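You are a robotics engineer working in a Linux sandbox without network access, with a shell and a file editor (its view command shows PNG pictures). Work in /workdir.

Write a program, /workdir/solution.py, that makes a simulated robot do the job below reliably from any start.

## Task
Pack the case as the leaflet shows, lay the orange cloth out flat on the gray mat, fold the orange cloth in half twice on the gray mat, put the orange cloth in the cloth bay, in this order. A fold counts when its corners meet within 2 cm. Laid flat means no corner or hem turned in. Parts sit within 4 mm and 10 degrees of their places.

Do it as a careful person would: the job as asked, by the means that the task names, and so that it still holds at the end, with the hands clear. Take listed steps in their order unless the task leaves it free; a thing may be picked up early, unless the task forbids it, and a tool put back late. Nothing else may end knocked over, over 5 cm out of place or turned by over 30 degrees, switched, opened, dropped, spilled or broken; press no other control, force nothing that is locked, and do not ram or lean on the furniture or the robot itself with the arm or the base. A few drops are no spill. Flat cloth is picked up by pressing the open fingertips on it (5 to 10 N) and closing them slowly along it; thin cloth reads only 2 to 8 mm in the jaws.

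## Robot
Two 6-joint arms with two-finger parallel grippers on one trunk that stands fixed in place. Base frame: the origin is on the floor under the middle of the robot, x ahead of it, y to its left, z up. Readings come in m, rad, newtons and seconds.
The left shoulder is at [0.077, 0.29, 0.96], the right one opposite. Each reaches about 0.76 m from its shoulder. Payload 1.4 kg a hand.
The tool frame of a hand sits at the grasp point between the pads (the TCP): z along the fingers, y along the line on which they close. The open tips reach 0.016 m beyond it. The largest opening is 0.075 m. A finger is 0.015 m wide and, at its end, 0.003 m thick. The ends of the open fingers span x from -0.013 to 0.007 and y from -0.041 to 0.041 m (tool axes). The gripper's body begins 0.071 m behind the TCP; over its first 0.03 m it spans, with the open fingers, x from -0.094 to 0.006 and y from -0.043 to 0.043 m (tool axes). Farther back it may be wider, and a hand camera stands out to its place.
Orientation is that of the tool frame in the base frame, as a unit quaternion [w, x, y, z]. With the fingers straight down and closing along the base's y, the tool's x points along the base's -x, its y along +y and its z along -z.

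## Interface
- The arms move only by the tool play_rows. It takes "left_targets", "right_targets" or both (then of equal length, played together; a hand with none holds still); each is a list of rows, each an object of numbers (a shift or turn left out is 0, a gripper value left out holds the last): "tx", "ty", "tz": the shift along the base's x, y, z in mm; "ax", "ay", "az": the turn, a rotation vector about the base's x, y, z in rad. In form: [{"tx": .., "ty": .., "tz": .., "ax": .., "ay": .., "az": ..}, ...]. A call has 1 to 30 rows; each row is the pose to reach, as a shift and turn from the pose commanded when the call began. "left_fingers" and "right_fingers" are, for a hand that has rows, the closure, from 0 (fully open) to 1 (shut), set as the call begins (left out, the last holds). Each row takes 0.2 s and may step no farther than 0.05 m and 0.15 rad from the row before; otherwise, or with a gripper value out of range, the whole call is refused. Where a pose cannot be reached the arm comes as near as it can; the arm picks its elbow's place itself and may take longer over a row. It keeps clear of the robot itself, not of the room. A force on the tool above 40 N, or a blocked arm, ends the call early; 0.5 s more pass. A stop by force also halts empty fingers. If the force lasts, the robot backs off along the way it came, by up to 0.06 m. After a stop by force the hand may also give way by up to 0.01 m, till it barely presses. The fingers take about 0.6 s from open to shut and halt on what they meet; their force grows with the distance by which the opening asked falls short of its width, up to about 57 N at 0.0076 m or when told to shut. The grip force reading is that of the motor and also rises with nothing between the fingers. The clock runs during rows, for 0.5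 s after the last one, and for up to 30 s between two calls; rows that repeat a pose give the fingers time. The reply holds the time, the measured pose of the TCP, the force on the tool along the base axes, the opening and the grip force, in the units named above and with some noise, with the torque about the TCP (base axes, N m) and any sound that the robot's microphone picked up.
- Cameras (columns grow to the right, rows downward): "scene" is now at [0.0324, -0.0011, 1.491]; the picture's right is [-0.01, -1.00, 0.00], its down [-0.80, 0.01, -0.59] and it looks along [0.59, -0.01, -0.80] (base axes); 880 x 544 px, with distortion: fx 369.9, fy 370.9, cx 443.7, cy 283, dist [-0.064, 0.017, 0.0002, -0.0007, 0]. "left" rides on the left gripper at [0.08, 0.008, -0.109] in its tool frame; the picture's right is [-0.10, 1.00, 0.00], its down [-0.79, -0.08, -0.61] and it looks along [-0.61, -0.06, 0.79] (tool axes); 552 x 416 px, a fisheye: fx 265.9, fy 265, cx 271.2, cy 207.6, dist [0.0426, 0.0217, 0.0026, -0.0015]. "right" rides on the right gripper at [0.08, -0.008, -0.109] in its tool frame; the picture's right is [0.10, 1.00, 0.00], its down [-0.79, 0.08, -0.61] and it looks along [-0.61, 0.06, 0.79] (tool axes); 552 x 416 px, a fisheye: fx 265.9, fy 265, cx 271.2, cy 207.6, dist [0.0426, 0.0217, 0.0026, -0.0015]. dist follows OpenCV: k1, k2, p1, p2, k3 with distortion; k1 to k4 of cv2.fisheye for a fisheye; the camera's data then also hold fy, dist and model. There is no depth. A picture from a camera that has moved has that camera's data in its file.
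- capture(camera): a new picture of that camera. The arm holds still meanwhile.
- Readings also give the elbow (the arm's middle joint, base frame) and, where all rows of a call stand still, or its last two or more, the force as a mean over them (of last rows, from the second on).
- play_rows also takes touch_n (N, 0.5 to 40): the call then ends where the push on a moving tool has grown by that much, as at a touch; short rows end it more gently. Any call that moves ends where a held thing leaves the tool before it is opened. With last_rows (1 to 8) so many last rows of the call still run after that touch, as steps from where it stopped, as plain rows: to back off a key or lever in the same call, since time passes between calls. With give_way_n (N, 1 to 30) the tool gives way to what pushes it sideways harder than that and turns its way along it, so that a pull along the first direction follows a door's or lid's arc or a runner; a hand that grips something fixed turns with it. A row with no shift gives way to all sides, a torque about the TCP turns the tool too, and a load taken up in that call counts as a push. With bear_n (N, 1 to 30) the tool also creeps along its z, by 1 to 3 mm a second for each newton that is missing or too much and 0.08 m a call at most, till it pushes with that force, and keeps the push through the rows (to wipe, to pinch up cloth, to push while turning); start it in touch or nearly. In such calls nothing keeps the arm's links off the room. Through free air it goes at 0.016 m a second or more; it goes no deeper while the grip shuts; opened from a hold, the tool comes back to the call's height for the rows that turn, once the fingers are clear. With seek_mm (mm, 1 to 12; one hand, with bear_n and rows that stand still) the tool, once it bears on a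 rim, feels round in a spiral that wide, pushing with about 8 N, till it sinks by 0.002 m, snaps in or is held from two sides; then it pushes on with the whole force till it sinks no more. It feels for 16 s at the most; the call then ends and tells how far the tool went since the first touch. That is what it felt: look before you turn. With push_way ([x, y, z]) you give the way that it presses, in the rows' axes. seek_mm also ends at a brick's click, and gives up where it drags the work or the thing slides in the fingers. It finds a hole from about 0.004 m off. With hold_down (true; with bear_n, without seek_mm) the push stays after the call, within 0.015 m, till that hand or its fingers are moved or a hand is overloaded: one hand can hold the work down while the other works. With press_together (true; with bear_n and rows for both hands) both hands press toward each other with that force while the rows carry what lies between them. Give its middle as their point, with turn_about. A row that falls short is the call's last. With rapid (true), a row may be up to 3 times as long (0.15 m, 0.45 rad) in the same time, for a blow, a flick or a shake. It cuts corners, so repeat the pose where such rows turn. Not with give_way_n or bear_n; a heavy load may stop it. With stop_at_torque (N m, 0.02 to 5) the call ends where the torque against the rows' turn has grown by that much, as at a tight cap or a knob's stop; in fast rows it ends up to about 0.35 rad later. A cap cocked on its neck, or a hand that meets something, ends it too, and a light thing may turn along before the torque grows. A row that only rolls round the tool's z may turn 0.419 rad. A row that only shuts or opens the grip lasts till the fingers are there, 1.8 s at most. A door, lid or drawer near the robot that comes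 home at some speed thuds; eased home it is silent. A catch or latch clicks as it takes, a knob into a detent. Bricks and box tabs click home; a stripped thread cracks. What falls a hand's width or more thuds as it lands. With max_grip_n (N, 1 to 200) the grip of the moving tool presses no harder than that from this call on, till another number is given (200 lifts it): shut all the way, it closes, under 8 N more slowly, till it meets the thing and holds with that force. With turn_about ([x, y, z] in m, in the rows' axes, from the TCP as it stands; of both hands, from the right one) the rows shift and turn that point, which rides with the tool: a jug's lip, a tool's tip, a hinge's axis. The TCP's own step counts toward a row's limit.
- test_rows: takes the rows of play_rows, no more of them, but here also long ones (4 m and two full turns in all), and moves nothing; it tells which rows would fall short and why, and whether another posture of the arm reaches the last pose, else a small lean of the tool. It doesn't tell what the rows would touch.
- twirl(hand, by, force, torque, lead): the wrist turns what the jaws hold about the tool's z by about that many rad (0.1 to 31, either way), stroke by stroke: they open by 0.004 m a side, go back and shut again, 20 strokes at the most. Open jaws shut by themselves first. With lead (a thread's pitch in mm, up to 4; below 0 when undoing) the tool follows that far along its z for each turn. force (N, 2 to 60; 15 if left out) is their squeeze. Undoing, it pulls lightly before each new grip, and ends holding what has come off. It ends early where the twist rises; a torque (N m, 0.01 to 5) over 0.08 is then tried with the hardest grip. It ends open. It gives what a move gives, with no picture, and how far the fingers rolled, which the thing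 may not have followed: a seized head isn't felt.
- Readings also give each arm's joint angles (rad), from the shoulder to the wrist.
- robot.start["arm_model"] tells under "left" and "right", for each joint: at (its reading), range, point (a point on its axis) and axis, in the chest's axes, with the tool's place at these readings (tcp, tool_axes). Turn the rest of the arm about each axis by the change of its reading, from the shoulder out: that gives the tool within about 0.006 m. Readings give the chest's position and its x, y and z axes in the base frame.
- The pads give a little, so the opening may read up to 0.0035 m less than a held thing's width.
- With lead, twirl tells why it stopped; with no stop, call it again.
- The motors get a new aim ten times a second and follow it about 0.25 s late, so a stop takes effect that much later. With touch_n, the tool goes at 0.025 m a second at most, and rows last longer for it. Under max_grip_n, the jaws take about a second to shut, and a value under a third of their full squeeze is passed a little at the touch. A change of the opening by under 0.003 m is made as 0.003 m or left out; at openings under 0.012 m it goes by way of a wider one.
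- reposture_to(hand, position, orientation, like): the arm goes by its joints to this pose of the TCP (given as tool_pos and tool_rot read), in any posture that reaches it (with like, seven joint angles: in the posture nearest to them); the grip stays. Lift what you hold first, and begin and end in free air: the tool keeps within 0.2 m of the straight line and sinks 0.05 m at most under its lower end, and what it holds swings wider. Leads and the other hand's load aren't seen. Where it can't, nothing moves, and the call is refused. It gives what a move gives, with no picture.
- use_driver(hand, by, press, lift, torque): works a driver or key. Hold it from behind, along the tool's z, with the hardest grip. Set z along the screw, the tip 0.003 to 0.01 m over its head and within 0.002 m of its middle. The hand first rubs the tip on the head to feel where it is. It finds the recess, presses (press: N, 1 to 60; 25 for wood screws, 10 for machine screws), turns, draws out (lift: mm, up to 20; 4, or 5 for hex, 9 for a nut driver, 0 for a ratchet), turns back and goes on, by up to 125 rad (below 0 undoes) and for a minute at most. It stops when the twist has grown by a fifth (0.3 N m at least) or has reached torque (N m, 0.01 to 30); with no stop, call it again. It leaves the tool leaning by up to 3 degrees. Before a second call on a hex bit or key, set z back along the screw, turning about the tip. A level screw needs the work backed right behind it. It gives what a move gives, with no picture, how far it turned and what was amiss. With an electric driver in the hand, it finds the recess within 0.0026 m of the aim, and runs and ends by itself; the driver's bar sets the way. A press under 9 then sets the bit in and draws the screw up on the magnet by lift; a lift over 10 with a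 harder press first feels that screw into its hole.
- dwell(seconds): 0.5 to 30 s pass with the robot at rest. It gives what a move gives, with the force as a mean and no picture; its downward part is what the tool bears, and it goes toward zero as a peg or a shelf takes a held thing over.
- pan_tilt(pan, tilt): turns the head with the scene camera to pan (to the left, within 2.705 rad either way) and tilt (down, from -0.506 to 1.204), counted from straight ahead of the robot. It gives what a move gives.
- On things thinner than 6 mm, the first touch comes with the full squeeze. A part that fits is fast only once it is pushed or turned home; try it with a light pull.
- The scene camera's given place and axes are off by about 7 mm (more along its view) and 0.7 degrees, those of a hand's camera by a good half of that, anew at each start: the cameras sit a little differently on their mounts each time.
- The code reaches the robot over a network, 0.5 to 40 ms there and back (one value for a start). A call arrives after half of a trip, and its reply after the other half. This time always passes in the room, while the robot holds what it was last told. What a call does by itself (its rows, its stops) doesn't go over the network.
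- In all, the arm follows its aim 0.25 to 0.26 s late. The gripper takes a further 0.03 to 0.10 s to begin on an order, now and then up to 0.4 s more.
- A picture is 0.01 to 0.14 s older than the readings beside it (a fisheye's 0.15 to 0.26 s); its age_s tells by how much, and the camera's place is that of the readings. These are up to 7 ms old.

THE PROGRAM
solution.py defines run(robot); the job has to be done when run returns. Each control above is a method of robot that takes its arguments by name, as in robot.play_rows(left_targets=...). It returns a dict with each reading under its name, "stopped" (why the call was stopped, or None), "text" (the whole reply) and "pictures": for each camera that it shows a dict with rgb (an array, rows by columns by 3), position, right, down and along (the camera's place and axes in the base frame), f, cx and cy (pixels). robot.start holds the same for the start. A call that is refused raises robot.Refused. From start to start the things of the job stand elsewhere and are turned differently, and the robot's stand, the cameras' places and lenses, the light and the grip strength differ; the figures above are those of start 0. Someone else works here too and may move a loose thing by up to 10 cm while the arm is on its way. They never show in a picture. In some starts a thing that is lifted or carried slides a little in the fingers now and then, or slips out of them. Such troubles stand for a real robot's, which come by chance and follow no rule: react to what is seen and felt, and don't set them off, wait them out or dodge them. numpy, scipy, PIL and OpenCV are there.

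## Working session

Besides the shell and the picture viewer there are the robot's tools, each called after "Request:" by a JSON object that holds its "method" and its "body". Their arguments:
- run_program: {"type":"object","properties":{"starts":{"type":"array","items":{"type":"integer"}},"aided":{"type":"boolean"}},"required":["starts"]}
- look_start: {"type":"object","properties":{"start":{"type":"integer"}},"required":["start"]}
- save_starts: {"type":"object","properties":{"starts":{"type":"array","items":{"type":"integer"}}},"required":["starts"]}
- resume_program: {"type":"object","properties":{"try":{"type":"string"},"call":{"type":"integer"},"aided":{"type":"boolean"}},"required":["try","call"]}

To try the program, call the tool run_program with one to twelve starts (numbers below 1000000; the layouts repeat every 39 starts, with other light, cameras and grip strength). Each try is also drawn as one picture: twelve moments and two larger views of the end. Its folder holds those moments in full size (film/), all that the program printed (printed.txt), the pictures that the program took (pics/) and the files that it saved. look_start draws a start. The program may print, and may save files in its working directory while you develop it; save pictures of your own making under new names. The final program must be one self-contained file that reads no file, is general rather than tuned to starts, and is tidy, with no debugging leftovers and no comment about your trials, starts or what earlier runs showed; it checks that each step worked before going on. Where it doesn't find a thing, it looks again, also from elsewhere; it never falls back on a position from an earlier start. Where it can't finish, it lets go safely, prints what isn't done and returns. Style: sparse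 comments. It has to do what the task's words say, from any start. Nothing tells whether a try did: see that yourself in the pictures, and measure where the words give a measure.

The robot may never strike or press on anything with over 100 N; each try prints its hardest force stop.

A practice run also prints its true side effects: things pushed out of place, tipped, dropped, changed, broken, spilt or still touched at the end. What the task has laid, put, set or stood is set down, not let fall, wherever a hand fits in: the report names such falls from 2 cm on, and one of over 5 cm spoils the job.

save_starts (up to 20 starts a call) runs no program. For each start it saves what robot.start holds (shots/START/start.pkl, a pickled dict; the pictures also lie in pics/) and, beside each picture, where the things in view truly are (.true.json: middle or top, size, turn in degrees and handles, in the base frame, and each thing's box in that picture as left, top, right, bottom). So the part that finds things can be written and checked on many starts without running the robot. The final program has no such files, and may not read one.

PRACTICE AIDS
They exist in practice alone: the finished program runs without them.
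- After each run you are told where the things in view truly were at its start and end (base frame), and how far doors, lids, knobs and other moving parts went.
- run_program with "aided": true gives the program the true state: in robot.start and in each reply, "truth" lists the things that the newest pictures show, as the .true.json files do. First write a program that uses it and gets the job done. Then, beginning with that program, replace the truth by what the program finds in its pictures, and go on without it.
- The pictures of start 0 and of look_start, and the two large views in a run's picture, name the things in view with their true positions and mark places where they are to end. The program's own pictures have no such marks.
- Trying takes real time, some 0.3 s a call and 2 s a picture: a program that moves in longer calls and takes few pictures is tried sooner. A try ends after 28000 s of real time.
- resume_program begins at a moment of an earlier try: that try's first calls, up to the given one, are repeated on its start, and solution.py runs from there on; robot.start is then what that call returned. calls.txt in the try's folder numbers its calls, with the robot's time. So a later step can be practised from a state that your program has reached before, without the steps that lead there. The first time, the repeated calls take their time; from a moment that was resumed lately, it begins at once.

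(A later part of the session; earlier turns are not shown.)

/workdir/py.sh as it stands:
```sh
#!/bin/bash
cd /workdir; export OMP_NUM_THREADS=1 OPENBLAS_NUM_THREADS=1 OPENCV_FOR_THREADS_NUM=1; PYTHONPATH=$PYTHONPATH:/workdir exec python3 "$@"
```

```bash
cd /workdir; cat src/l_fold.py
```

```text
STEPS = 40
DOUBLING = np.array([(-0.02, 0, 0.22), (0.04, 0, 0.188), (0.1, 0, 0.158), (0.144, 0, 0.125), (0.137, 0, 0.099),
                     (0.107, 0, 0.079), (0.062, 0, 0.052), (0.025, 0, 0.021), (0.019, 0, 0.002)])
DRAWING = np.array([(0.012, 0.195, 0.005), (0.012, 0.16, 0.045), (0.012, 0.12, 0.055), (0.005, 0.04, 0.045),
                    (0, -0.01, 0.018), (0, -0.035, 0.005)])
STOW_J, STOW_H, FOLD_H, TRAIL = 0.04, 0.004, 0.002, 0.7


def is_folded(outline, sides):
    """Whether the outline has these sides; layers whose corners miss each other by 2 cm make one of them 1 cm longer."""
    quad = outline.quad()
    return bool(quad and np.all(np.abs(sides_of(quad) - sides) < 0.012)
                and abs(outline.area / (sides[0] * sides[1]) - 1) < 0.09)


class Folder:
    """Folds the flat cloth twice and puts it in its bay. A quad's corners count from the near right one."""

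    def __init__(self, hands):
        self.hands, self.rig, self.room = hands, hands.rig, hands.room
        self.bay = apply(hands.site.poses["case"], vec(*BAY, BAY_Z))

    def halving(self, quad):
        """Both hands lift the cloth by its near hem, trail its far half on the mat and come back over that."""
        grips = {self.rig.left: Grip(quad[3], True), self.rig.right: Grip(quad[0], False)}
        x, y, _ = self.hands.mat
        middle = vec(max(0.305, x - 0.135), np.clip(0.07, y - 0.05, y + 0.045), TABLE_Z)
        routes, turns = {}, {}
        for arm, grip in grips.items():
            hem = middle + (0, arm.side * (SIDE / 2 - FROM_SIDE - 0.003), 0.002)
            routes[arm] = [*curve(grip.point, hem - (0.04, 0, 0), 0.245, RISING), *(hem + DOUBLING)]
            turns[arm] = np.minimum(np.arange(len(routes[arm])) / 4, 1) * wrap(-arm.side * np.pi / 2 - heading_of(grip.along))
        return Handling(self.room, routes, {arm: heading_of(grip.into) for arm, grip in grips.items()}, turns,
                        slides={arm: vec(-0.02, 0, 0) for arm in grips}, slack=0.2)

    def misses(self, fold):
        """How far each hand's landing is from where the corner under it is seen to lie."""
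        corners, misses = Outline(self.rig.scene(), self.hands.site).corners, {}
        true_cloth(self.rig, 'trailed')  # DEV
        for arm, route in fold.routes.items():
            expected = route[-1] + (-DOUBLING[-1, 0], arm.side * FROM_SIDE, 0)
            seen = [(corner.point - expected) * (1, 1, 0) for corner in corners
                    if corner.inward @ vec(1, -arm.side, 0) > 1.2 and norm(corner.point - expected) < 0.06]
            if seen:
                misses[arm] = min(seen, key=norm)
        log('   misses', {a.name: (m[:2] * 1000).round().tolist() for a, m in misses.items()})  # DEV
        left, right = (misses.get(arm, sum(misses.values(), np.zeros(3))) for arm in fold.arms)
        excess = vec(0, max(left[1] - right[1] - 0.005, 0) / 2, 0)
        return dict(zip(fold.arms, (left - excess, right + excess)))

    def halve(self, fold):
        hands, turn = self.hands, fold.count - 5
        hands.pinch(fold)
        hands.carry(fold, 1, 5, 0.03)
        peek(hands, 'hanging')  # DEV
        hands.carry(fold, 6, turn, 0.03)
        fold.shift(self.misses(fold))
        hands.carry(fold, turn + 1, step=0.015)
        peek(hands, 'arrived')  # DEV
        hands.open_out(fold, -1, {arm: vec(-1, 0, 0) for arm in fold.arms})
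        hands.withdraw(fold)

    @staticmethod
    def across(quad, share):
        """Points of the right and the left side, a share of the way from the far side."""
        near_right, far_right, far_left, near_left = (corner.point for corner in quad)
        return far_right + share * (near_right - far_right), far_left + share * (near_left - far_left)

    def quartering(self, quad):
        """The left hand takes both layers of the right side over to the left one, with its fingertips trailing."""
        arm, (start, end) = self.rig.left, self.across(quad, 0.52)
        into = unit(end - start)
        route = curve(start + (JAWS - 0.004) * into, end - 0.02 * into + 0.008 * UP, 0.1, TURNING)
        return Handling(self.room, {arm: route}, {arm: heading_of(into)}, slides={arm: 0.04 * into + 0.004 * UP},
                        slack=0.15, dips=np.outer((0, 0, 0.2, 0.5, 0.8, 1, 1, 1), TRAIL * into)), into

    def quarter(self, quad):
        hands, (fold, into) = self.hands, self.quartering(quad)
        hands.plough(fold, into, FOLD_H)
        hands.carry(fold, step=0.02)
        peek(hands, 'arrived')  # DEV
        hands.sweep(fold)
        hands.withdraw(fold)

    def stowing(self, quad):
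        """The right hand takes the stack by its last crease and draws it over the case's wall, so that it never hangs."""
        arm, (crease, hems) = self.rig.right, self.across(quad, 0.49)
        into = unit(hems - crease)
        grip = crease + (STOW_J - 0.005) * into
        route = [grip, grip + 0.014 * UP, *apply(self.hands.site.poses["case"], DRAWING + (*BAY, BAY_Z))]
        turns = np.clip(np.arange(len(route)) - 1, 0, 1) * wrap(np.pi / 2 - heading_of(into))
        return Handling(self.room, {arm: route}, {arm: heading_of(into)}, {arm: turns}, opening=STOW_J, slack=0.2), into

    def stow(self, quad):
        hands, (stow, into) = self.hands, self.stowing(quad)
        hands.plough(stow, into, STOW_H)
        hands.carry(stow, 1, 2, step=0.02)  # DEV
        peek(hands, 'lifted', stow.arms)  # DEV
        hands.carry(stow, 3, 4, step=0.02)  # DEV
        peek(hands, 'lifted')  # DEV
        hands.carry(stow, 5, step=0.02)
        peek(hands, 'arrived')  # DEV
        hands.open_out(stow, -1, {self.rig.right: vec(0, -1, 0)})
        hands.withdraw(stow)

    def stowed(self):
        """Whether the folded cloth lies inside its bay."""
        self.rig.park([self.rig.right])
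        self.rig.face(self.bay)
        outline = Outline(self.rig.scene(), self.hands.site, BAY_Z + 0.004)
        true_cloth(self.rig, 'bay')  # DEV
        if outline.area < 0.2 * SIDE ** 2:
            return False
        own = apply(inverse(self.hands.site.poses["case"]), outline.rim)[:, :2] - BAY
        log('in bay', outline.area / SIDE ** 2, own.min(0), own.max(0), sides_of(q) if (q := outline.quad()) else '')  # DEV
        return bool(np.all(np.abs(own) < BAY_HALF + 0.004))


class ClothJob:
    """Takes the cloth from a heap to its bay; each step is chosen by how the cloth is seen to lie."""

    def __init__(self, rig, bodies):
        self.hands = Hands(rig, bodies)
        self.spreader, self.folder = Spreader(self.hands), Folder(self.hands)
        self.folds = 0

    def step(self):
        """Tells whether the cloth is stowed."""
        outline = self.hands.survey()
        quad = outline.quad()
        if self.folds == 2 and is_folded(outline, vec(0.137, 0.13, 0.132, 0.132)):
            checkpoint('f2', self.hands.rig)  # DEV
            self.folder.stow(quad)
            return self.folder.stowed()
        if self.folds >= 1 and is_folded(outline, vec(0.129, 0.27, 0.129, 0.264)):
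            checkpoint('f1', self.hands.rig)  # DEV
            self.folds = 2
            self.folder.quarter(quad)
        else:
            if self.folds: log('BADFOLD', self.folds); DEVSTOP()  # DEV
            self.folds = 0
            ready = is_flat(outline) and (fold := self.folder.halving(quad)).feasible
            if self.spreader.smooth(outline, not ready):
                return False
            if ready:
                checkpoint('flat', self.hands.rig)  # DEV
                self.folds = 1
                self.folder.halve(fold)
            else:
                self.spreader.rearrange(outline)
        return False

    def do(self):
        hands = self.hands
        hands.stand_by(hands.arms)
        for _ in range(STEPS):
            _now[0] - T0[0] > LIMIT and DEVSTOP()  # DEV
            try:
                hands.rig.face(hands.mat - (0, 0.06, 0))
                if self.step():
                    return
            except (Setback, Unfinished) as setback:
                log('SETBACK', setback)  # DEV
                self.devs = getattr(self, 'devs', 0) + 1; self.devs > 4 and DEVSTOP()  # DEV
                print("Trying again:", setback)
                hands.clear()
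        raise Unfinished("the cloth is not folded and stowed")
```

```bash
cd /workdir; cat src/k_spread.py; cat src/i_outline.py
```

```text
SPAN = SIDE - 2 * FROM_SIDE - 0.01
SQUARE = SIDE / 2 * np.array([(-1, -1, 0), (1, -1, 0), (1, 1, 0), (-1, 1, 0)])


class Spreader:
    """Lays the cloth out flat on the mat."""

    def __init__(self, hands):
        self.hands, self.rig, self.room = hands, hands.rig, hands.room
        x, y = hands.mat[0], np.clip(0.065, hands.mat[1] - 0.045, hands.mat[1] + 0.05)
        near = max(0.26, x - 0.145)
        self.courses = {1: (vec(min(x + 0.19, near + 0.3), y, TABLE_Z), vec(near, y, TABLE_Z)),
                        -1: (vec(max(0.2, x - 0.21), y, TABLE_Z), vec(min(x + 0.125, 0.51), y, TABLE_Z))}
        nearest = np.clip(x - 0.15, 0.235, 0.28) + SIDE / 2
        self.bounds = (vec(nearest, max(y - 0.015, hands.mat[1] - 0.045), TABLE_Z),
                       vec(nearest + 0.008, min(y + 0.015, hands.mat[1] + 0.055), TABLE_Z))
        self.drawn, self.held, self.pulls = None, [], 0

    def dragging(self, grip, goal, partner):
        """One hand presses on a corner and slides it over the table, till its hem points to another place."""
        shares = np.linspace(0, 1, 4)
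        turns = shares * wrap(heading_of(partner - goal) - heading_of(grip.along))
        route = np.linspace(grip.point + 0.005 * (grip.along - grip.into), goal, 4)
        return min((Handling(self.room, {arm: route}, {arm: heading_of(route[1] - arm.base) - turns[-1] / 2 + np.pi / 2},
                             {arm: turns}, opening=0.014, slack=0.6, rolls=(0,)) for arm in self.hands.arms),
                   key=lambda handling: handling.cost)

    def drag(self, handling):
        self.hands.press(handling, 4.0)
        self.hands.glide(handling.poses(range(handling.count)), 4.0)
        self.hands.withdraw(handling)

    def lifting(self, left, right):
        """Both hands take a corner each and lift the cloth, to lay it so that the same face is up at these corners."""
        grips = dict(zip(self.hands.arms, (left, right)))
        ahead = vec(np.sign(np.cross(left.along, left.into)[2]), 0, 0)
        span = min(norm(left.point - right.point), SPAN - 0.012)
        start, end = self.courses[ahead[0]]
        routes, turns = {}, {}
        for arm, grip in grips.items():
            beside = vec(0, arm.side * span / 2, 0)
            routes[arm] = [*curve(grip.point, 0.7 * start + 0.3 * end + beside, SIDE * 1.04, RISING),
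                           0.4 * start + 0.6 * end + beside + 0.12 * UP, end + beside + (0, 0.01 * arm.side, 0) - 0.015 * ahead]
            turns[arm] = vec(0, 0, 0.25, 0.6, 0.9, 1, 1, 1) * wrap(-arm.side * np.pi / 2 - heading_of(grip.along))
        handling = Handling(self.room, routes, {arm: heading_of(grip.into) for arm, grip in grips.items()}, turns, slack=0.3)
        handling.ahead = ahead
        return handling

    def stretch(self, handling):
        """Moves the hands apart till the hem hangs straight, or the cloth holds them back; returns their span."""
        rig, (left, right) = self.rig, handling.arms
        span = norm(handling.routes[left][5] - handling.routes[right][5])
        for wider in np.linspace(span, SPAN, 2 + int((SPAN - span) / 0.014))[1:]:
            poses = {arm: handling.pose(arm, 5, (0, arm.side * (wider - span) / 2, 0)) for arm in handling.arms}
            stopped = rig.play(rig.lines({arm: [T] for arm, T in poses.items()}, rest=1), free=False)
            behind = sum(arm.side * (apply(poses[arm], NIB) - apply(arm.T, NIB))[1] for arm in handling.arms)
            if stopped or behind > 0.009 or min(left.width, right.width) < EMPTY:
                log('   stretch', wider, 'behind', behind, left.width, right.width)  # DEV
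                return wider - behind
        return SPAN

    def lay(self, lift):
        hands, arms = self.hands, lift.arms
        hands.pinch(lift)
        hands.carry(lift, 1, 5, 0.03)
        span = max(self.stretch(lift), 0.21)
        peek(hands, 'hanging')  # DEV
        (start, end), routes, rest = self.courses[lift.ahead[0]], {}, {}
        for arm in arms:
            beside = vec(0, arm.side * (span / 2 - 0.001), 0.002)
            routes[arm] = [lift.routes[arm][5] * (1, 0, 1) + (0, start[1] + beside[1], 0),
                           *curve(start + beside, end + beside, SIDE - 0.002, TRAILING)]
            rest[arm] = np.full(len(routes[arm]), lift.angles[arm][0, 0] + lift.turns[arm][5] - lift.angles[arm][5, 0])
        down = Handling(self.room, routes, turns=rest, held={arm: lift.angles[arm][5] for arm in arms},
                        slides={arm: -0.022 * lift.ahead for arm in arms})
        log('down', down.cost, [down.angles[a][[1, -1]].round(2).tolist() for a in down.arms] if np.isfinite(down.cost) else '')  # DEV
        hands.carry(down, 1, 1)
        hands.carry(down, 2, step=0.04)
        peek(hands, 'landed')  # DEV
        hands.open_out(down, -1, {arm: -lift.ahead for arm in arms})
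        hands.slide(down, -1, {arm: -0.003 * lift.ahead + (0, 0.004 * arm.side, 0) for arm in arms})
        self.held = [route[-1] for route in down.routes.values()]
        hands.withdraw(down)

    def misses(self, quad):
        """The way from each corner to its place in the nearest square that lies on the mat and in easy reach."""
        points = np.array([corner.point for corner in quad])
        own = points - points.mean(0)
        turn = np.arctan2(np.cross(SQUARE, own)[:, 2].sum(), dot(SQUARE, own).sum())
        return np.clip(points.mean(0), *self.bounds) + SQUARE @ rot_z(np.clip(turn, -0.05, 0.05)).T - points

    def smoothing(self, pulls):
        """Both hands press on a corner each and slide it by a shift."""
        options = []
        for arms in (self.hands.arms, self.hands.arms[::-1]):
            chosen = {arm: pulls[arms.index(arm)] for arm in self.hands.arms}
            points = {arm: corner.point + 0.018 * corner.inward for arm, (corner, _) in chosen.items()}
            options.append(Handling(self.room, {arm: [point] for arm, point in points.items()},
                                    {arm: heading_of(point - arm.base) + np.pi / 2 for arm, point in points.items()},
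                                    slides={arm: shift for arm, (_, shift) in chosen.items()}, opening=0.012, slack=1.5))
        log('   smoothing', [round(h.cost, 1) for h in options])  # DEV
        return min(options, key=lambda handling: handling.cost)

    def smooth(self, outline, needed):
        """Draws the side that gains the most by it taut and toward its place; tells whether any was worth it."""
        quad = outline.quad()
        if (not quad or self.pulls > 7 or outline.area < 0.78 * SIDE ** 2 or sides_of(quad).min() < SIDE - 0.05
                or any(corner.flaw > 3 for corner in quad)):
            return False
        misses, options = self.misses(quad), []
        for k in range(4):
            along = unit(quad[k].point - quad[k - 1].point)
            outward, shifts = np.cross(along, UP), misses[[k - 1, k]]
            gain = (shifts[1] - shifts[0]) @ along + 0.5 * np.maximum(shifts @ outward - 0.004, 0).sum()
            shifts = shifts - np.outer(np.minimum(shifts @ outward, 0), outward) + np.outer((-0.0015, 0.0015), along)
            options.append((gain, list(zip((quad[k - 1], quad[k]), shifts))))
        log('gains', [int(g * 1000) for g, _ in options], (misses[:, :2] * 1000).astype(int).tolist())  # DEV
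        for gain, pulls in sorted(options, key=lambda option: -option[0]):
            if gain > (0.003 if needed else 0.009 + 0.0015 * self.pulls) and (handling := self.smoothing(pulls)).feasible:
                self.pulls += 1
                self.hands.press(handling, 3.0)
                self.hands.slide(handling, 0, handling.slides)
                self.hands.withdraw(handling)
                return True
        return False

    def pairs(self, outline):
        """Pairs of corners that may be the ends of one hem, the likeliest first, each with its doubt."""
        ranked = [(pair[0].doubt + pair[1].doubt + abs(outline.along(*pair) - 0.25) / 0.035
                   + 2 * all(any(norm(corner.point - point) < 0.05 for point in self.held) for corner in pair)
                   - (4 if self.drawn and norm(pair[self.drawn[0]].point - self.drawn[1]) < 0.05 else 0), *pair)
                  for pair in itertools.permutations(outline.corners, 2)
                  if 0.07 < norm(pair[0].point - pair[1].point) < 1.45 * SIDE]
        return sorted(ranked, key=lambda pair: pair[0])

    def rearrange(self, outline):
        """Lifts and lays the cloth by its likeliest hem, or first draws that hem within reach of both hands."""
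        self.hands.look_from_the_sides()
        best, pairs = (np.inf, None), self.pairs(outline)[:4]
        log('pairs', [(round(float(d), 1), outline.corners.index(a), outline.corners.index(b)) for d, a, b in pairs])  # DEV
        for doubt, first, second in pairs:
            if doubt >= best[0]:
                break
            grips = Grip(first, True), Grip(second, False)
            lift = min(self.lifting(*grips), self.lifting(*grips[::-1]), key=lambda handling: handling.cost)
            log('  lift', lift.cost)  # DEV
            options = [(doubt + 0.1 * lift.cost, self.lay, lift, None)]
            if lift.cost > 4 and outline.area < 0.6 * SIDE ** 2:
                k = int(np.argmin([grip.point[1] for grip in grips]))
                left = grips[1 - k].point
                goal = vec(np.clip(left[0] + 0.06, 0.3, 0.43), max(min(left[1] - 0.22, 0.02), self.hands.mat[1] - 0.16), TABLE_Z)
                if norm(goal - grips[k].point) > 0.05:
                    drag = self.dragging(grips[k], goal, left)
                    options.append((doubt + (1.2 if self.drawn else 0.4) + 0.02 * drag.cost, self.drag, drag, (k, goal)))
            best = min(best, *options, key=lambda option: option[0])
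        if best[1] is None:
            raise Setback("no corner of the cloth is in reach")
        log('DO', best[1].__name__, best[0])  # DEV
        self.drawn, self.held, self.pulls = best[3], [], 0
        best[1](best[2])


def is_flat(outline):
    quad = outline.quad()
    return bool(quad and outline.area > 0.92 * SIDE ** 2 and sides_of(quad).min() > SIDE - 0.017
                and all(corner.flaw < 2 for corner in quad)
                and outline.site.within("mat", outline.rim, MAT_HALF + 0.006).all())


def line_through(points):
    """The middle of some points, the way in which they run from first to last, and how far they stray from it."""
    middle = points.mean(0)
    _, spreads, axes = np.linalg.svd(points - middle, full_matrices=False)
    return middle, axes[0] * np.sign(axes[0] @ (points[-1] - points[0])), spreads[1] / np.sqrt(len(points))


def crossing(first, second):
    steps = np.linalg.lstsq(np.c_[first[1], -second[1]], second[0] - first[0], rcond=None)[0]
    return first[0] + steps[0] * first[1]


class Corner:
    """A point of an outline, with the straight sides that meet there; flaw is low for a corner of the hem."""

    def __init__(self, rim, index):
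        self.index, self.tip, self.parallax = index, rim[index], 0.0
        lines = [line_through(rim.take(index + way * np.arange(6, 34), 0, mode="wrap")) for way in (-1, 1)]
        self.sides = [line[1] for line in lines]
        self.inward = unit(sum(self.sides))
        self.angle = float(np.arccos(np.clip(self.sides[0] @ self.sides[1], -1, 1)))
        self.blunt = norm(crossing(*lines) - self.tip)
        self.point = crossing(*lines) if self.blunt < 0.006 else self.tip
        self.flaw = abs(self.angle - np.pi / 2) / 0.35 + max(self.blunt - 0.003, 0) / 0.004 + sum(
            line[2] for line in lines) / 0.002

    @property
    def doubt(self):
        return min(self.flaw, 6.0) + max(self.parallax - 0.007, 0) / 0.005


def orange_in(view, site, xs, ys, z):
    """Which points of a level plane the view shows as cloth, and which it shows at all."""
    shade, seen = from_above(view, shades(view, site), z, xs, ys)
    orange = seen & (shade[..., 1] > 0.33) & (shade[..., 2] < 0.1 - 0.6 * shade[..., 1])
    orange = cv2.morphologyEx(orange.astype(np.uint8), cv2.MORPH_OPEN, np.ones((3, 3)))
    return cv2.morphologyEx(orange, cv2.MORPH_CLOSE, np.ones((5, 5))) > 0, seen


def polygon_area(points):
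    return float(np.sum(np.cross(points, np.roll(points, -1, 0))[:, 2]) / 2)


class Outline:
    """The cloth's rim on a level plane, as a view shows it: points a millimetre apart, anticlockwise."""

    def __init__(self, view, site, z=TABLE_Z):
        middle = site.poses["mat"][:3, 3]
        self.xs, self.ys = middle[0] + np.arange(-0.26, 0.3, 0.001), middle[1] + np.arange(-0.56, 0.44, 0.001)
        self.site, self.z = site, z
        self.orange, seen = orange_in(view, site, self.xs, self.ys, z + 0.001)
        self.free = ndimage.minimum_filter(seen, 25, mode="constant")
        found = max(cv2.findContours(self.orange.astype(np.uint8), cv2.RETR_EXTERNAL, cv2.CHAIN_APPROX_NONE)[0],
                    key=cv2.contourArea, default=np.zeros((1, 1, 2), np.int32))
        self.area, self.corners = cv2.contourArea(found) * 1e-6, []
        if self.area < 0.002:
            return
        cells = found[:, 0, ::-1]
        rim = np.c_[self.xs[cells[:, 0]], self.ys[cells[:, 1]], np.full(len(cells), z)]
        rim = ndimage.gaussian_filter1d(rim, 1.0, 0, mode="wrap")
        rim = np.vstack([rim, rim[:1]])[::1 if polygon_area(rim) > 0 else -1]
        along = np.r_[0, np.cumsum(np.linalg.norm(np.diff(rim, axis=0), axis=1))]
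        self.rim = np.column_stack([np.interp(np.arange(0, along[-1], 0.001), along, rim[:, k]) for k in range(3)])
        self.middle = self.rim.mean(0)
        back, on = (unit(np.roll(self.rim, way * 16, 0) - self.rim) for way in (1, -1))
        sharp = np.where(np.cross(on, back)[:, 2] > 0, dot(back, on), -1)
        peaks = (sharp == ndimage.maximum_filter1d(sharp, 25, mode="wrap")) & (sharp > -0.8)
        self.corners = [Corner(self.rim, index) for index in np.flatnonzero(peaks & self.free[self._cells(self.rim)])]

    def compare(self, others):
        """Notes how far each corner lies from its like in the other outlines; that grows with its height."""
        for corner in self.corners:
            corner.parallax = min([min([norm(corner.tip - like.tip) for like in other.corners
                                        if like.inward @ corner.inward > 0.6] + [0.025])
                                   for other in others if other.free[self._cells(corner.tip)]], default=0.012)

    def _cells(self, points):
        cells = np.round((points[..., :2] - (self.xs[0], self.ys[0])) / 0.001).astype(int)
        return np.clip(cells[..., 0], 0, len(self.xs) - 1), np.clip(cells[..., 1], 0, len(self.ys) - 1)

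    def mismatch(self, view, point, reach):
        """The share of the plane near a point in which another view differs: there the cloth is raised, or has moved."""
        steps = np.arange(-reach, reach + 0.0005, 0.001)
        orange, seen = orange_in(view, self.site, point[0] + steps, point[1] + steps, self.z + 0.001)
        near = np.dstack(np.meshgrid(steps, steps, indexing="ij"))
        seen &= np.linalg.norm(near, axis=2) < reach
        return float(np.mean((orange != self.orange[self._cells(near + point[:2])])[seen])) if seen.mean() > 0.4 else 0.0

    def near_edge(self, ys):
        """How far ahead the cloth begins at each of these places."""
        return self.xs[np.argmax(self.orange[:, self._cells(np.c_[ys, ys])[1]], 0)]

    def along(self, first, second):
        """How far it is along the rim from one corner on to another."""
        return (second.index - first.index) % len(self.rim) / 1000

    def quad(self):
        """The four corners that span the most, anticlockwise from the near right one; None unless they span the whole."""
        corners = max(itertools.combinations(self.corners, 4), default=None,
                      key=lambda four: polygon_area(np.array([corner.point for corner in four])))
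        if corners is None or abs(polygon_area(np.array([corner.point for corner in corners])) / self.area - 1) > 0.12:
            return None
        first = int(np.argmin([corner.point[0] + corner.point[1] for corner in corners]))
        return corners[first:] + corners[:first]


def sides_of(quad):
    """The lengths of the right, far, left and near sides."""
    return np.array([norm(quad[k - 3].point - quad[k].point) for k in range(4)])
```

```bash
cd /workdir; cat src/h_pinch.py; cat /tmp/x.py; cat ft.py
```

```text
NIB, JAWS = vec(0.0, 0.0, 0.014), 0.03
STIFFNESS = vec(75, 75, 75, 15, 15, 15)
# The hand as balls (tool x, y, z, radius), and the arm's as shares of its links (link, share, radius).
HAND_BALLS = np.array([(x, y, -0.085, 0.026) for x in (-0.076, -0.044, -0.012) for y in (-0.032, 0.0, 0.032)]
                      + [(-0.044, 0, -0.135, 0.04), (-0.03, 0, -0.045, 0.038), (-0.008, 0, -0.008, 0.022),
                         (0.045, 0, -0.118, 0.01), (0.086, 0, -0.116, 0.016)])
ARM_BALLS = ((0, 0.3, 0.055), (0, 0.65, 0.055), (1, 0.0, 0.055), (1, 0.35, 0.045), (1, 0.7, 0.045), (2, 0.0, 0.05),
             (2, 1.0, 0.053))
RADII = np.r_[HAND_BALLS[:, 3], [ball[2] for ball in ARM_BALLS]].astype(np.float32)
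LEANS, ROLLS = (-0.3, -0.15, 0.0, 0.15, 0.3, 0.45, 0.6, 0.72), (-0.5, -0.25, 0.0, 0.25, 0.5)


def heading_of(way):
    return float(np.arctan2(way[1], way[0]))


def towards(angle):
    return vec(np.cos(angle), np.sin(angle), 0.0)


def nib_poses(point, angles):
    """For rows of yaw, lean and roll: the tool's poses that have the lowest edge of the shut fingertips at the point."""
    R = Rotation.from_euler("ZYX", np.reshape(angles, (-1, 3)) * (1, -1, -1)).as_matrix() @ DOWN
    T = np.tile(np.eye(4), (len(R), 1, 1))
    T[:, :3, :3] = R
    T[:, :3, 3] = point - R @ NIB - (R[:, 2] @ (FINGER_FACE[:2] - NIB).T).min(1)[:, None] * UP
    return T


def lowering(yaw, way):
    """The sign of the roll that lowers the finger on this side."""
    return np.sign(towards(yaw + np.pi / 2) @ way)


def balls_of(arm, T):
    """The middles of the balls that stand for the arm, for each of the tool's poses."""
    joints = arm.chain.postures(T)[2]
    links = [joints[:, k] * (1 - share) + joints[:, k + 1] * share for k, share, _ in ARM_BALLS]
    hand = HAND_BALLS[:, :3] @ T[:, :3, :3].transpose(0, 2, 1) + T[:, None, :3, 3]
    return np.concatenate([hand, np.stack(links, 1)], 1).astype(np.float32)


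def arms_apart(first, second):
    """The least gap between two arms, for each pose of the one with each of the other."""
    a, b = first.reshape(-1, 3) - first[0, 0], second.reshape(-1, 3) - first[0, 0]
    distance = np.sqrt(np.maximum(dot(a, a)[:, None] + dot(b, b) - 2 * a @ b.T, 0))
    return (distance.reshape(len(first), len(RADII), len(second), -1) - RADII[:, None, None] - RADII).min((1, 3))


class Stances:
    """The ways in which a hand can have its tips at a point and slide on: rows of yaw, lean and roll, each with a cost."""

    def __init__(self, arm, point, angles, cost, slide=None):
        self.arm, self.point, self.slides = arm, point, [np.zeros(3)] + ([] if slide is None else [slide])
        margin = np.min([self._margins(nib_poses(point + slide, angles)) for slide in self.slides], 0)
        cost = cost + 0.4 * (np.maximum(0.3 - margin, 0) / 0.25) ** 2
        keep = np.flatnonzero(margin > 0.07)
        keep = keep[np.argsort(cost[keep])][:120]
        self.angles, self.T, self.cost = angles[keep], nib_poses(point, angles)[keep], cost[keep]

    def _margins(self, T):
        q, bend, _ = self.arm.chain.postures(T)
        q, limits = q - self.arm.errors[:6], self.arm.chain.limits
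        return np.minimum(np.minimum(q - limits[:, 0], limits[:, 1] - q).min(1), bend - 0.34)

    def sound(self, k, room, opening, rise):
        near, poses = room.around(self.point, 0.3), [shifted(self.T[k], slide) for slide in self.slides]
        return (all(room.clearance(T, opening, near)[0] > 0.009 and room.over_case(T, opening) and self.arm.ease(T) > 0
                    for T in poses) and (not rise or self.arm.ease(shifted(poses[-1], rise * UP)) > -0.03))


def best_stances(choices, room, opening, rise=0.0):
    """The cheapest stance of each hand that keeps it clear of the room and the other arm, and the cost of them."""
    if not all(len(choice.cost) for choice in choices):
        return None, np.inf
    total = choices[0].cost[:, None] + (choices[1].cost if len(choices) > 1 else 0.0)
    if len(choices) > 1:
        apart = arms_apart(*(balls_of(choice.arm, choice.T) for choice in choices))
        total = np.where(apart > 0.02, total + (np.maximum(0.045 - apart, 0) / 0.02) ** 2, np.inf)
    while np.isfinite(total.min()):
        picks = np.unravel_index(np.argmin(total), total.shape)
        unsound = [n for n, choice in enumerate(choices) if not choice.sound(picks[n], room, opening, rise)]
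        if not unsound:
            return [choice.angles[k] for choice, k in zip(choices, picks)], float(total.min())
        for n in unsound:
            np.moveaxis(total, n, 0)[picks[n]] = np.inf
    return None, np.inf


class Handling:
    """How one or two hands pinch the cloth at the first of their points and carry it through the others.

    closings are the headings along which the fingers should close, turns how far the cloth has turned at each point;
    held gives the stances of hands that hold it already, slides how far they go on from the last point, and dips, for
    each point, toward which side and how far they should roll."""

    def __init__(self, room, routes, closings=None, turns=None, held=None, slides=None, opening=JAWS, slack=0.45,
                 rolls=ROLLS, dips=None):
        self.arms, self.opening, self.slides, self.cost = list(routes), opening, slides or {}, np.inf
        self.routes = {arm: np.array(route) for arm, route in routes.items()}
        self.count = len(self.routes[self.arms[0]])
        self.rolls, self.dips = np.array(rolls), np.zeros((self.count, 3)) if dips is None else dips
        self.turns = turns or {arm: np.zeros(self.count) for arm in self.arms}
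        starts = [([held[arm] for arm in self.arms], 0.0)] if held else self._starts(room, closings, slack)
        for first, cost in starts:
            angles, cost = self._follow(room, first, cost)
            if cost < self.cost:
                self.cost, self.angles = cost, {arm: np.array(angles)[:, n] for n, arm in enumerate(self.arms)}

    @property
    def feasible(self):
        return bool(np.isfinite(self.cost))

    def _starts(self, room, closings, slack):
        grid = np.array(list(itertools.product(np.linspace(-slack, slack, 7), LEANS, (0.0,))))
        cost = (grid[:, 0] / slack) ** 2 + (grid[:, 1] / 0.9) ** 2
        slides = self.slides if self.count == 1 else {}
        choices = [[Stances(arm, self.routes[arm][0], grid + (wrap(closings[arm] + turn), 0, 0), cost, slides.get(arm))
                    for turn in (-np.pi / 2, np.pi / 2)] for arm in self.arms]
        return sorted((best_stances(both, room, self.opening, 0.03) for both in itertools.product(*choices)),
                      key=lambda start: start[1])

    def _follow(self, room, first, total):
        angles = [first]
        for k in range(1, self.count):
            if total >= self.cost:
                return None, np.inf
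            choices, last = [], k == self.count - 1
            for n, arm in enumerate(self.arms):
                yaw, before = first[n][0] + self.turns[arm][k], angles[-1][n]
                wanted = vec(yaw, 0, towards(yaw + np.pi / 2) @ self.dips[k])
                steps = np.r_[-0.8, -0.4, -0.2, 0, 0.2, 0.4, 0.8, wanted[0] - before[0] + vec(-0.3, -0.15, 0, 0.15, 0.3)]
                options = np.array(list(itertools.product(before[0] + steps[np.abs(steps) < 1.1], LEANS, wanted[2] + self.rolls)))
                change = options - before - (self.turns[arm][k] - self.turns[arm][k - 1], 0, 0)
                cost = ((options - wanted) / ((0.25, 0.8, 0.1) if last else (0.8, 1.0, 0.7))) ** 2 + (change / 0.9) ** 2
                choices.append(Stances(arm, self.routes[arm][k], options, cost.sum(1), self.slides.get(arm) if last else None))
            picks, cost = best_stances(choices, room, self.opening if last else 0.0, 0.03 * last)
            angles.append(picks)
            total += cost * (1 if last else 1 / self.count)
        return angles, total

    def shift(self, shifts):
        for arm, shift in shifts.items():
            self.routes[arm] = self.routes[arm] + shift

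    def pose(self, arm, k, shift=0.0):
        return nib_poses(self.routes[arm][k] + shift, self.angles[arm][k])[0]

    def poses(self, keys, shift=0.0):
        return {arm: [self.pose(arm, k, shift) for k in keys] for arm in self.arms}

    def above(self, room, k, height, back=0.0):
        """Poses over one of the points, drawn back toward the shoulders, turned as little as may be from those there."""
        grid = np.array(list(itertools.product((-0.3, 0, 0.3), LEANS, ROLLS)))
        choices = []
        for arm in self.arms:
            options = grid + (self.angles[arm][k][0], 0, 0)
            way = (self.routes[arm][k] - arm.base) * (1, 1, 0)
            point = self.routes[arm][k] + height * UP - unit(way) * np.clip(norm(way) - 0.27, 0, back)
            choices.append(Stances(arm, point, options, np.sum((options - self.angles[arm][k]) ** 2, 1) / 0.2))
        picks = best_stances(choices, room, self.opening)[0] or [self.angles[arm][k] for arm in self.arms]
        return {choice.arm: nib_poses(choice.point, row)[0] for choice, row in zip(choices, picks)}


def pressing(arm, T, force):
    """Joint angles to command so that the tool at this pose pushes with that force."""
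    q = arm.joints_for(T, arm.aimed)[0]
    return q + force @ arm.chain.forward(q)[1][:3] / STIFFNESS
PICS=()
CONF=[(0.03,0.0013,7.0),(0.04,0.0013,7.0),(0.04,0.0008,7.0),(0.04,0.0018,12.0)]
def trial(self,quad):
    global FORCE
    H=self.hands; arm=self.rig.left; n={7:0,14:1,19:2,4:3}.get(START,0)
    for i,(way,share) in enumerate([(1,.52),(-1,.52),(1,.28),(-1,.28),(1,.72),(-1,.72)]):
        J,h,FORCE=CONF[(n+i//2+2*(i%2))%4]
        try:
            if i:
                quad=H.survey().quad()
                if not quad: log('NOQUAD'); return
            start,end=self.across(quad,share)[::way]; into=unit(end-start)
            route=curve(start+(J-0.004)*into,end-0.02*into+0.008*UP,0.1,TURNING)[:4]
            route=np.vstack([route,route[2],route[1]+(0,0,0),route[0]+0.002*UP])
            f=Handling(self.room,{arm:route},{arm:heading_of(into)},opening=J,slack=0.15)
            c0=H.truth[0]; H.plough(f,into,h); w=(arm.width,arm.squeeze); self.rig.robot.capture(camera='left'); pic=_now[1]
            H.carry(f,1,3,step=0.02); self.rig.scene(); c=true_cloth(self.rig,'up')[0]
            k=np.argsort(c0[:,1]*way)[:2]; k=k[np.argsort(c0[k,2])]
            log('RESULT',way,share,(J,h,FORCE),'w %.1f@%d'%(w[0]*1000,w[1]),'then %.1f'%(arm.width*1000),'z',((c[k,2]-TABLE_Z)*1000).astype(int),'moved',(way*(c-c0)[k,1]*1000).astype(int),'gap %d -> %d'%(norm(c0[k[0]]-c0[k[1]])*1000,norm(c[k[0]]-c[k[1]])*1000),'pic',pic)
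            H.carry(f,4,step=0.02); H.open_out(f,-1,{arm:-into}); H.withdraw(f)
        except (Setback,Unfinished) as e:
            log('RESULT',way,share,(J,h,FORCE),'SETBACK',e); H.clear()
def experiment(robot):
    rig=quick(robot)
    def stop(self,quad): trial(self,quad); DEVSTOP()
    Folder.quarter=stop
    try: ClothJob(rig,packed_bodies(rig)).do()
    except DevStop: pass
import sys,re,glob,ast,numpy as np
run=sys.argv[1]; frm=sys.argv[2] if len(sys.argv)>2 else 'flat'; only=sys.argv[3].split(',') if len(sys.argv)>3 else None
for d in sorted(glob.glob('runs/%s_*'%run)):
    print('==',d.split('_')[-1]); on=False; last=None; n=0; prev=None
    for l in open(d+'/log.txt'):
        m=re.match(r'\[(\d+) \d+s\] (.*?) ?TRUE open (\S+) top \S+ corners (.*)',l)
        if m:
            c=np.array(ast.literal_eval(m[4])); D=np.linalg.norm(c[:,None]-c,axis=2)[np.triu_indices(4,1)]; D=np.sort(D)
            s='%s %s %s  %s'%(m[1],m[2].strip(),' '.join(','.join(map(str,p)) for p in c),'max %d'%D[-1] if D[-1]<120 else 'pairs %d %d'%tuple(D[:2]) if D[1]<120 else m[3][:4])
            if on and (only is None or m[2].strip() in only+['']) and (prev is None or np.abs(c-prev).max()>1): print(s); n+=1; prev=c
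            last=s
        elif 'checkpoint '+frm in l and not on: on=True; print(last)
        elif on and re.search(r'misses|SETBACK|STOP |  shut|BADFOLD \d|in bay|Error',l): print(re.sub(r'\s+',' ',re.sub(r'^\[(\d+) \d+s\]',r'\1',l))[:110]); n+=1
        if n>34: print('...'); break
```

```bash
cd /workdir; grep -h RESULT runs/039_start*/log.txt | cut -c1-200; ./py.sh - <<'E' 2>&1 | head -30
import pickle
s,rec=pickle.load(open('runs/039_start7/rec.pkl','rb'))
for t in s['truth']:
    if t['name']=='orange cloth': print(t)
E
```

```text
[105 196s] RESULT 1 0.5200 (0.04, 0.0013, 7.0) w 2.4@57 then 2.4 z [108 120] moved [ 88 107] gap 3 -> 27 pic 103
[125 224s] RESULT -1 0.5200 (0.04, 0.0018, 12.0) w 2.4@58 then 2.4 z [ 98 122] moved [ 86 101] gap 15 -> 30 pic 123
[145 251s] RESULT 1 0.2800 (0.04, 0.0008, 7.0) w 5.9@45 then 5.9 z [44 82] moved [87 58] gap 7 -> 55 pic 143
[164 278s] RESULT -1 0.2800 (0.03, 0.0013, 7.0) w 2.2@58 then 2.0 z [89 95] moved [157 162] gap 9 -> 16 pic 162
[184 306s] RESULT 1 0.7200 (0.04, 0.0018, 12.0) w 2.6@12 then 2.6 z [ 85 126] moved [ 90 108] gap 60 -> 66 pic 182
[204 334s] RESULT -1 0.7200 (0.04, 0.0013, 7.0) w 2.0@58 then 2.0 z [102  13] moved [101  46] gap 135 -> 132 pic 202
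[160 307s] RESULT 1 0.5200 (0.04, 0.0008, 7.0) w 2.5@50 then 2.5 z [88 95] moved [93 95] gap 10 -> 12 pic 158
[179 333s] RESULT -1 0.5200 (0.03, 0.0013, 7.0) w 3.4@15 then 3.4 z [119  82] moved [99 68] gap 5 -> 57 pic 177
[199 362s] RESULT 1 0.2800 (0.04, 0.0018, 12.0) w 2.8@49 then 2.8 z [79 72] moved [69 57] gap 13 -> 13 pic 197
[219 390s] RESULT -1 0.2800 (0.04, 0.0013, 7.0) w 7.3@34 then 7.0 z [24 69] moved [83 60] gap 2 -> 52 pic 217
[238 417s] RESULT 1 0.7200 (0.03, 0.0013, 7.0) w 3.1@8 then 3.1 z [100  98] moved [94 91] gap 6 -> 10 pic 236
[258 444s] RESULT -1 0.7200 (0.04, 0.0008, 7.0) w 2.8@10 then 2.5 z [122  68] moved [100  62] gap 65 -> 59 pic 256
[126 222s] RESULT 1 0.5200 (0.04, 0.0018, 12.0) w 3.1@20 then 3.1 z [ 84 111] moved [88 97] gap 7 -> 34 pic 124
[146 250s] RESULT -1 0.5200 (0.04, 0.0013, 7.0) w 2.7@13 then 2.7 z [119 125] moved [98 92] gap 4 -> 10 pic 144
[103 190s] RESULT 1 0.5200 (0.03, 0.0013, 7.0) w 7.4@33 then 7.3 z [  6 107] moved [ 0 86] gap 1 -> 132 pic 101
[123 219s] RESULT -1 0.5200 (0.04, 0.0008, 7.0) w 8.2@52 then 8.1 z [94 99] moved [87 87] gap 8 -> 5 pic 121
[143 248s] RESULT 1 0.2800 (0.04, 0.0013, 7.0) w 2.6@5 then 2.6 z [57 40] moved [ 74 100] gap 9 -> 34 pic 141
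{'name': 'orange cloth', 'centre': [0.414, 0.115, 0.757], 'corners': [[0.478, 0.009, 0.741], [0.421, 0.231, 0.762], [0.416, 0.23, 0.741], [0.404, -0.012, 0.76]], 'top_z': 0.791, 'own_corners': [[0.416, 0.23, 0.741], [0.421, 0.134, 0.741], [0.478, 0.009, 0.741], [0.332, 0.11, 0.741]], 'lies_open': 0.27}
```

```bash
cd /workdir; cat rsheet.py; python3 rsheet.py runs/039_start7 v/a.png 3 500 101:150,150,400,337 121:150,150,400,337 141:150,150,400,337; python3 rsheet.py runs/039_start19 v/b.png 3 500 158:150,150,400,337 177:150,150,400,337 236:150,150,400,337;  python3 rsheet.py runs/039_start14 v/c.png 3 500 103:150,150,400,337 123:150,150,400,337 162:150,150,400,337; python3 -c "
from PIL import Image
ims=[Image.open('v/%s.png'%n) for n in 'abc']
W=max(i.width for i in ims); H=sum(i.height for i in ims)
o=Image.new('RGB',(W,H)); y=0
for i in ims: o.paste(i,(0,y)); y+=i.height
o.save('v/d.png')"
```

```text
import sys,cv2,pickle,numpy as np
# rsheet.py run out cols size call[:x0,y0,x1,y1] ...   (call numbers as in log.txt, from rec.pkl; env OFF = first call of a resumed run)
import os
run,out,cols,size=sys.argv[1],sys.argv[2],int(sys.argv[3]),int(sys.argv[4]); off=int(os.environ.get('OFF',0))
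start,rec=pickle.load(open(run+'/rec.pkl','rb')); ims=[]; crop=None
args=sys.argv[5:]
if args and args[0]=='all': args=[str(i+1+off)+(args[1] if len(args)>1 else '') for i,r in enumerate(rec) if r[0]=='capture']
for n in args:
    if ':' in n: n,c=n.split(':'); crop=list(map(int,c.split(','))) if c else None
    im=list(rec[int(n)-1-off][2]['pictures'].values())[0]['rgb'][...,::-1]
    if crop: im=im[crop[1]:crop[3],crop[0]:crop[2]]
    h=size*3//4; s=min(size/im.shape[1],h/im.shape[0]); im=cv2.resize(np.ascontiguousarray(im),None,fx=s,fy=s,interpolation=cv2.INTER_AREA if s<1 else cv2.INTER_CUBIC)
    o=np.zeros((h,size,3),np.uint8); o[:im.shape[0],:im.shape[1]]=im[:h,:size]; cv2.putText(o,n,(3,14),0,.5,(0,255,255),1); ims.append(o)
while len(ims)%cols: ims.append(ims[0]*0)
cv2.imwrite(out,np.vstack([np.hstack(ims[i:i+cols]) for i in range(0,len(ims),cols)]))
```

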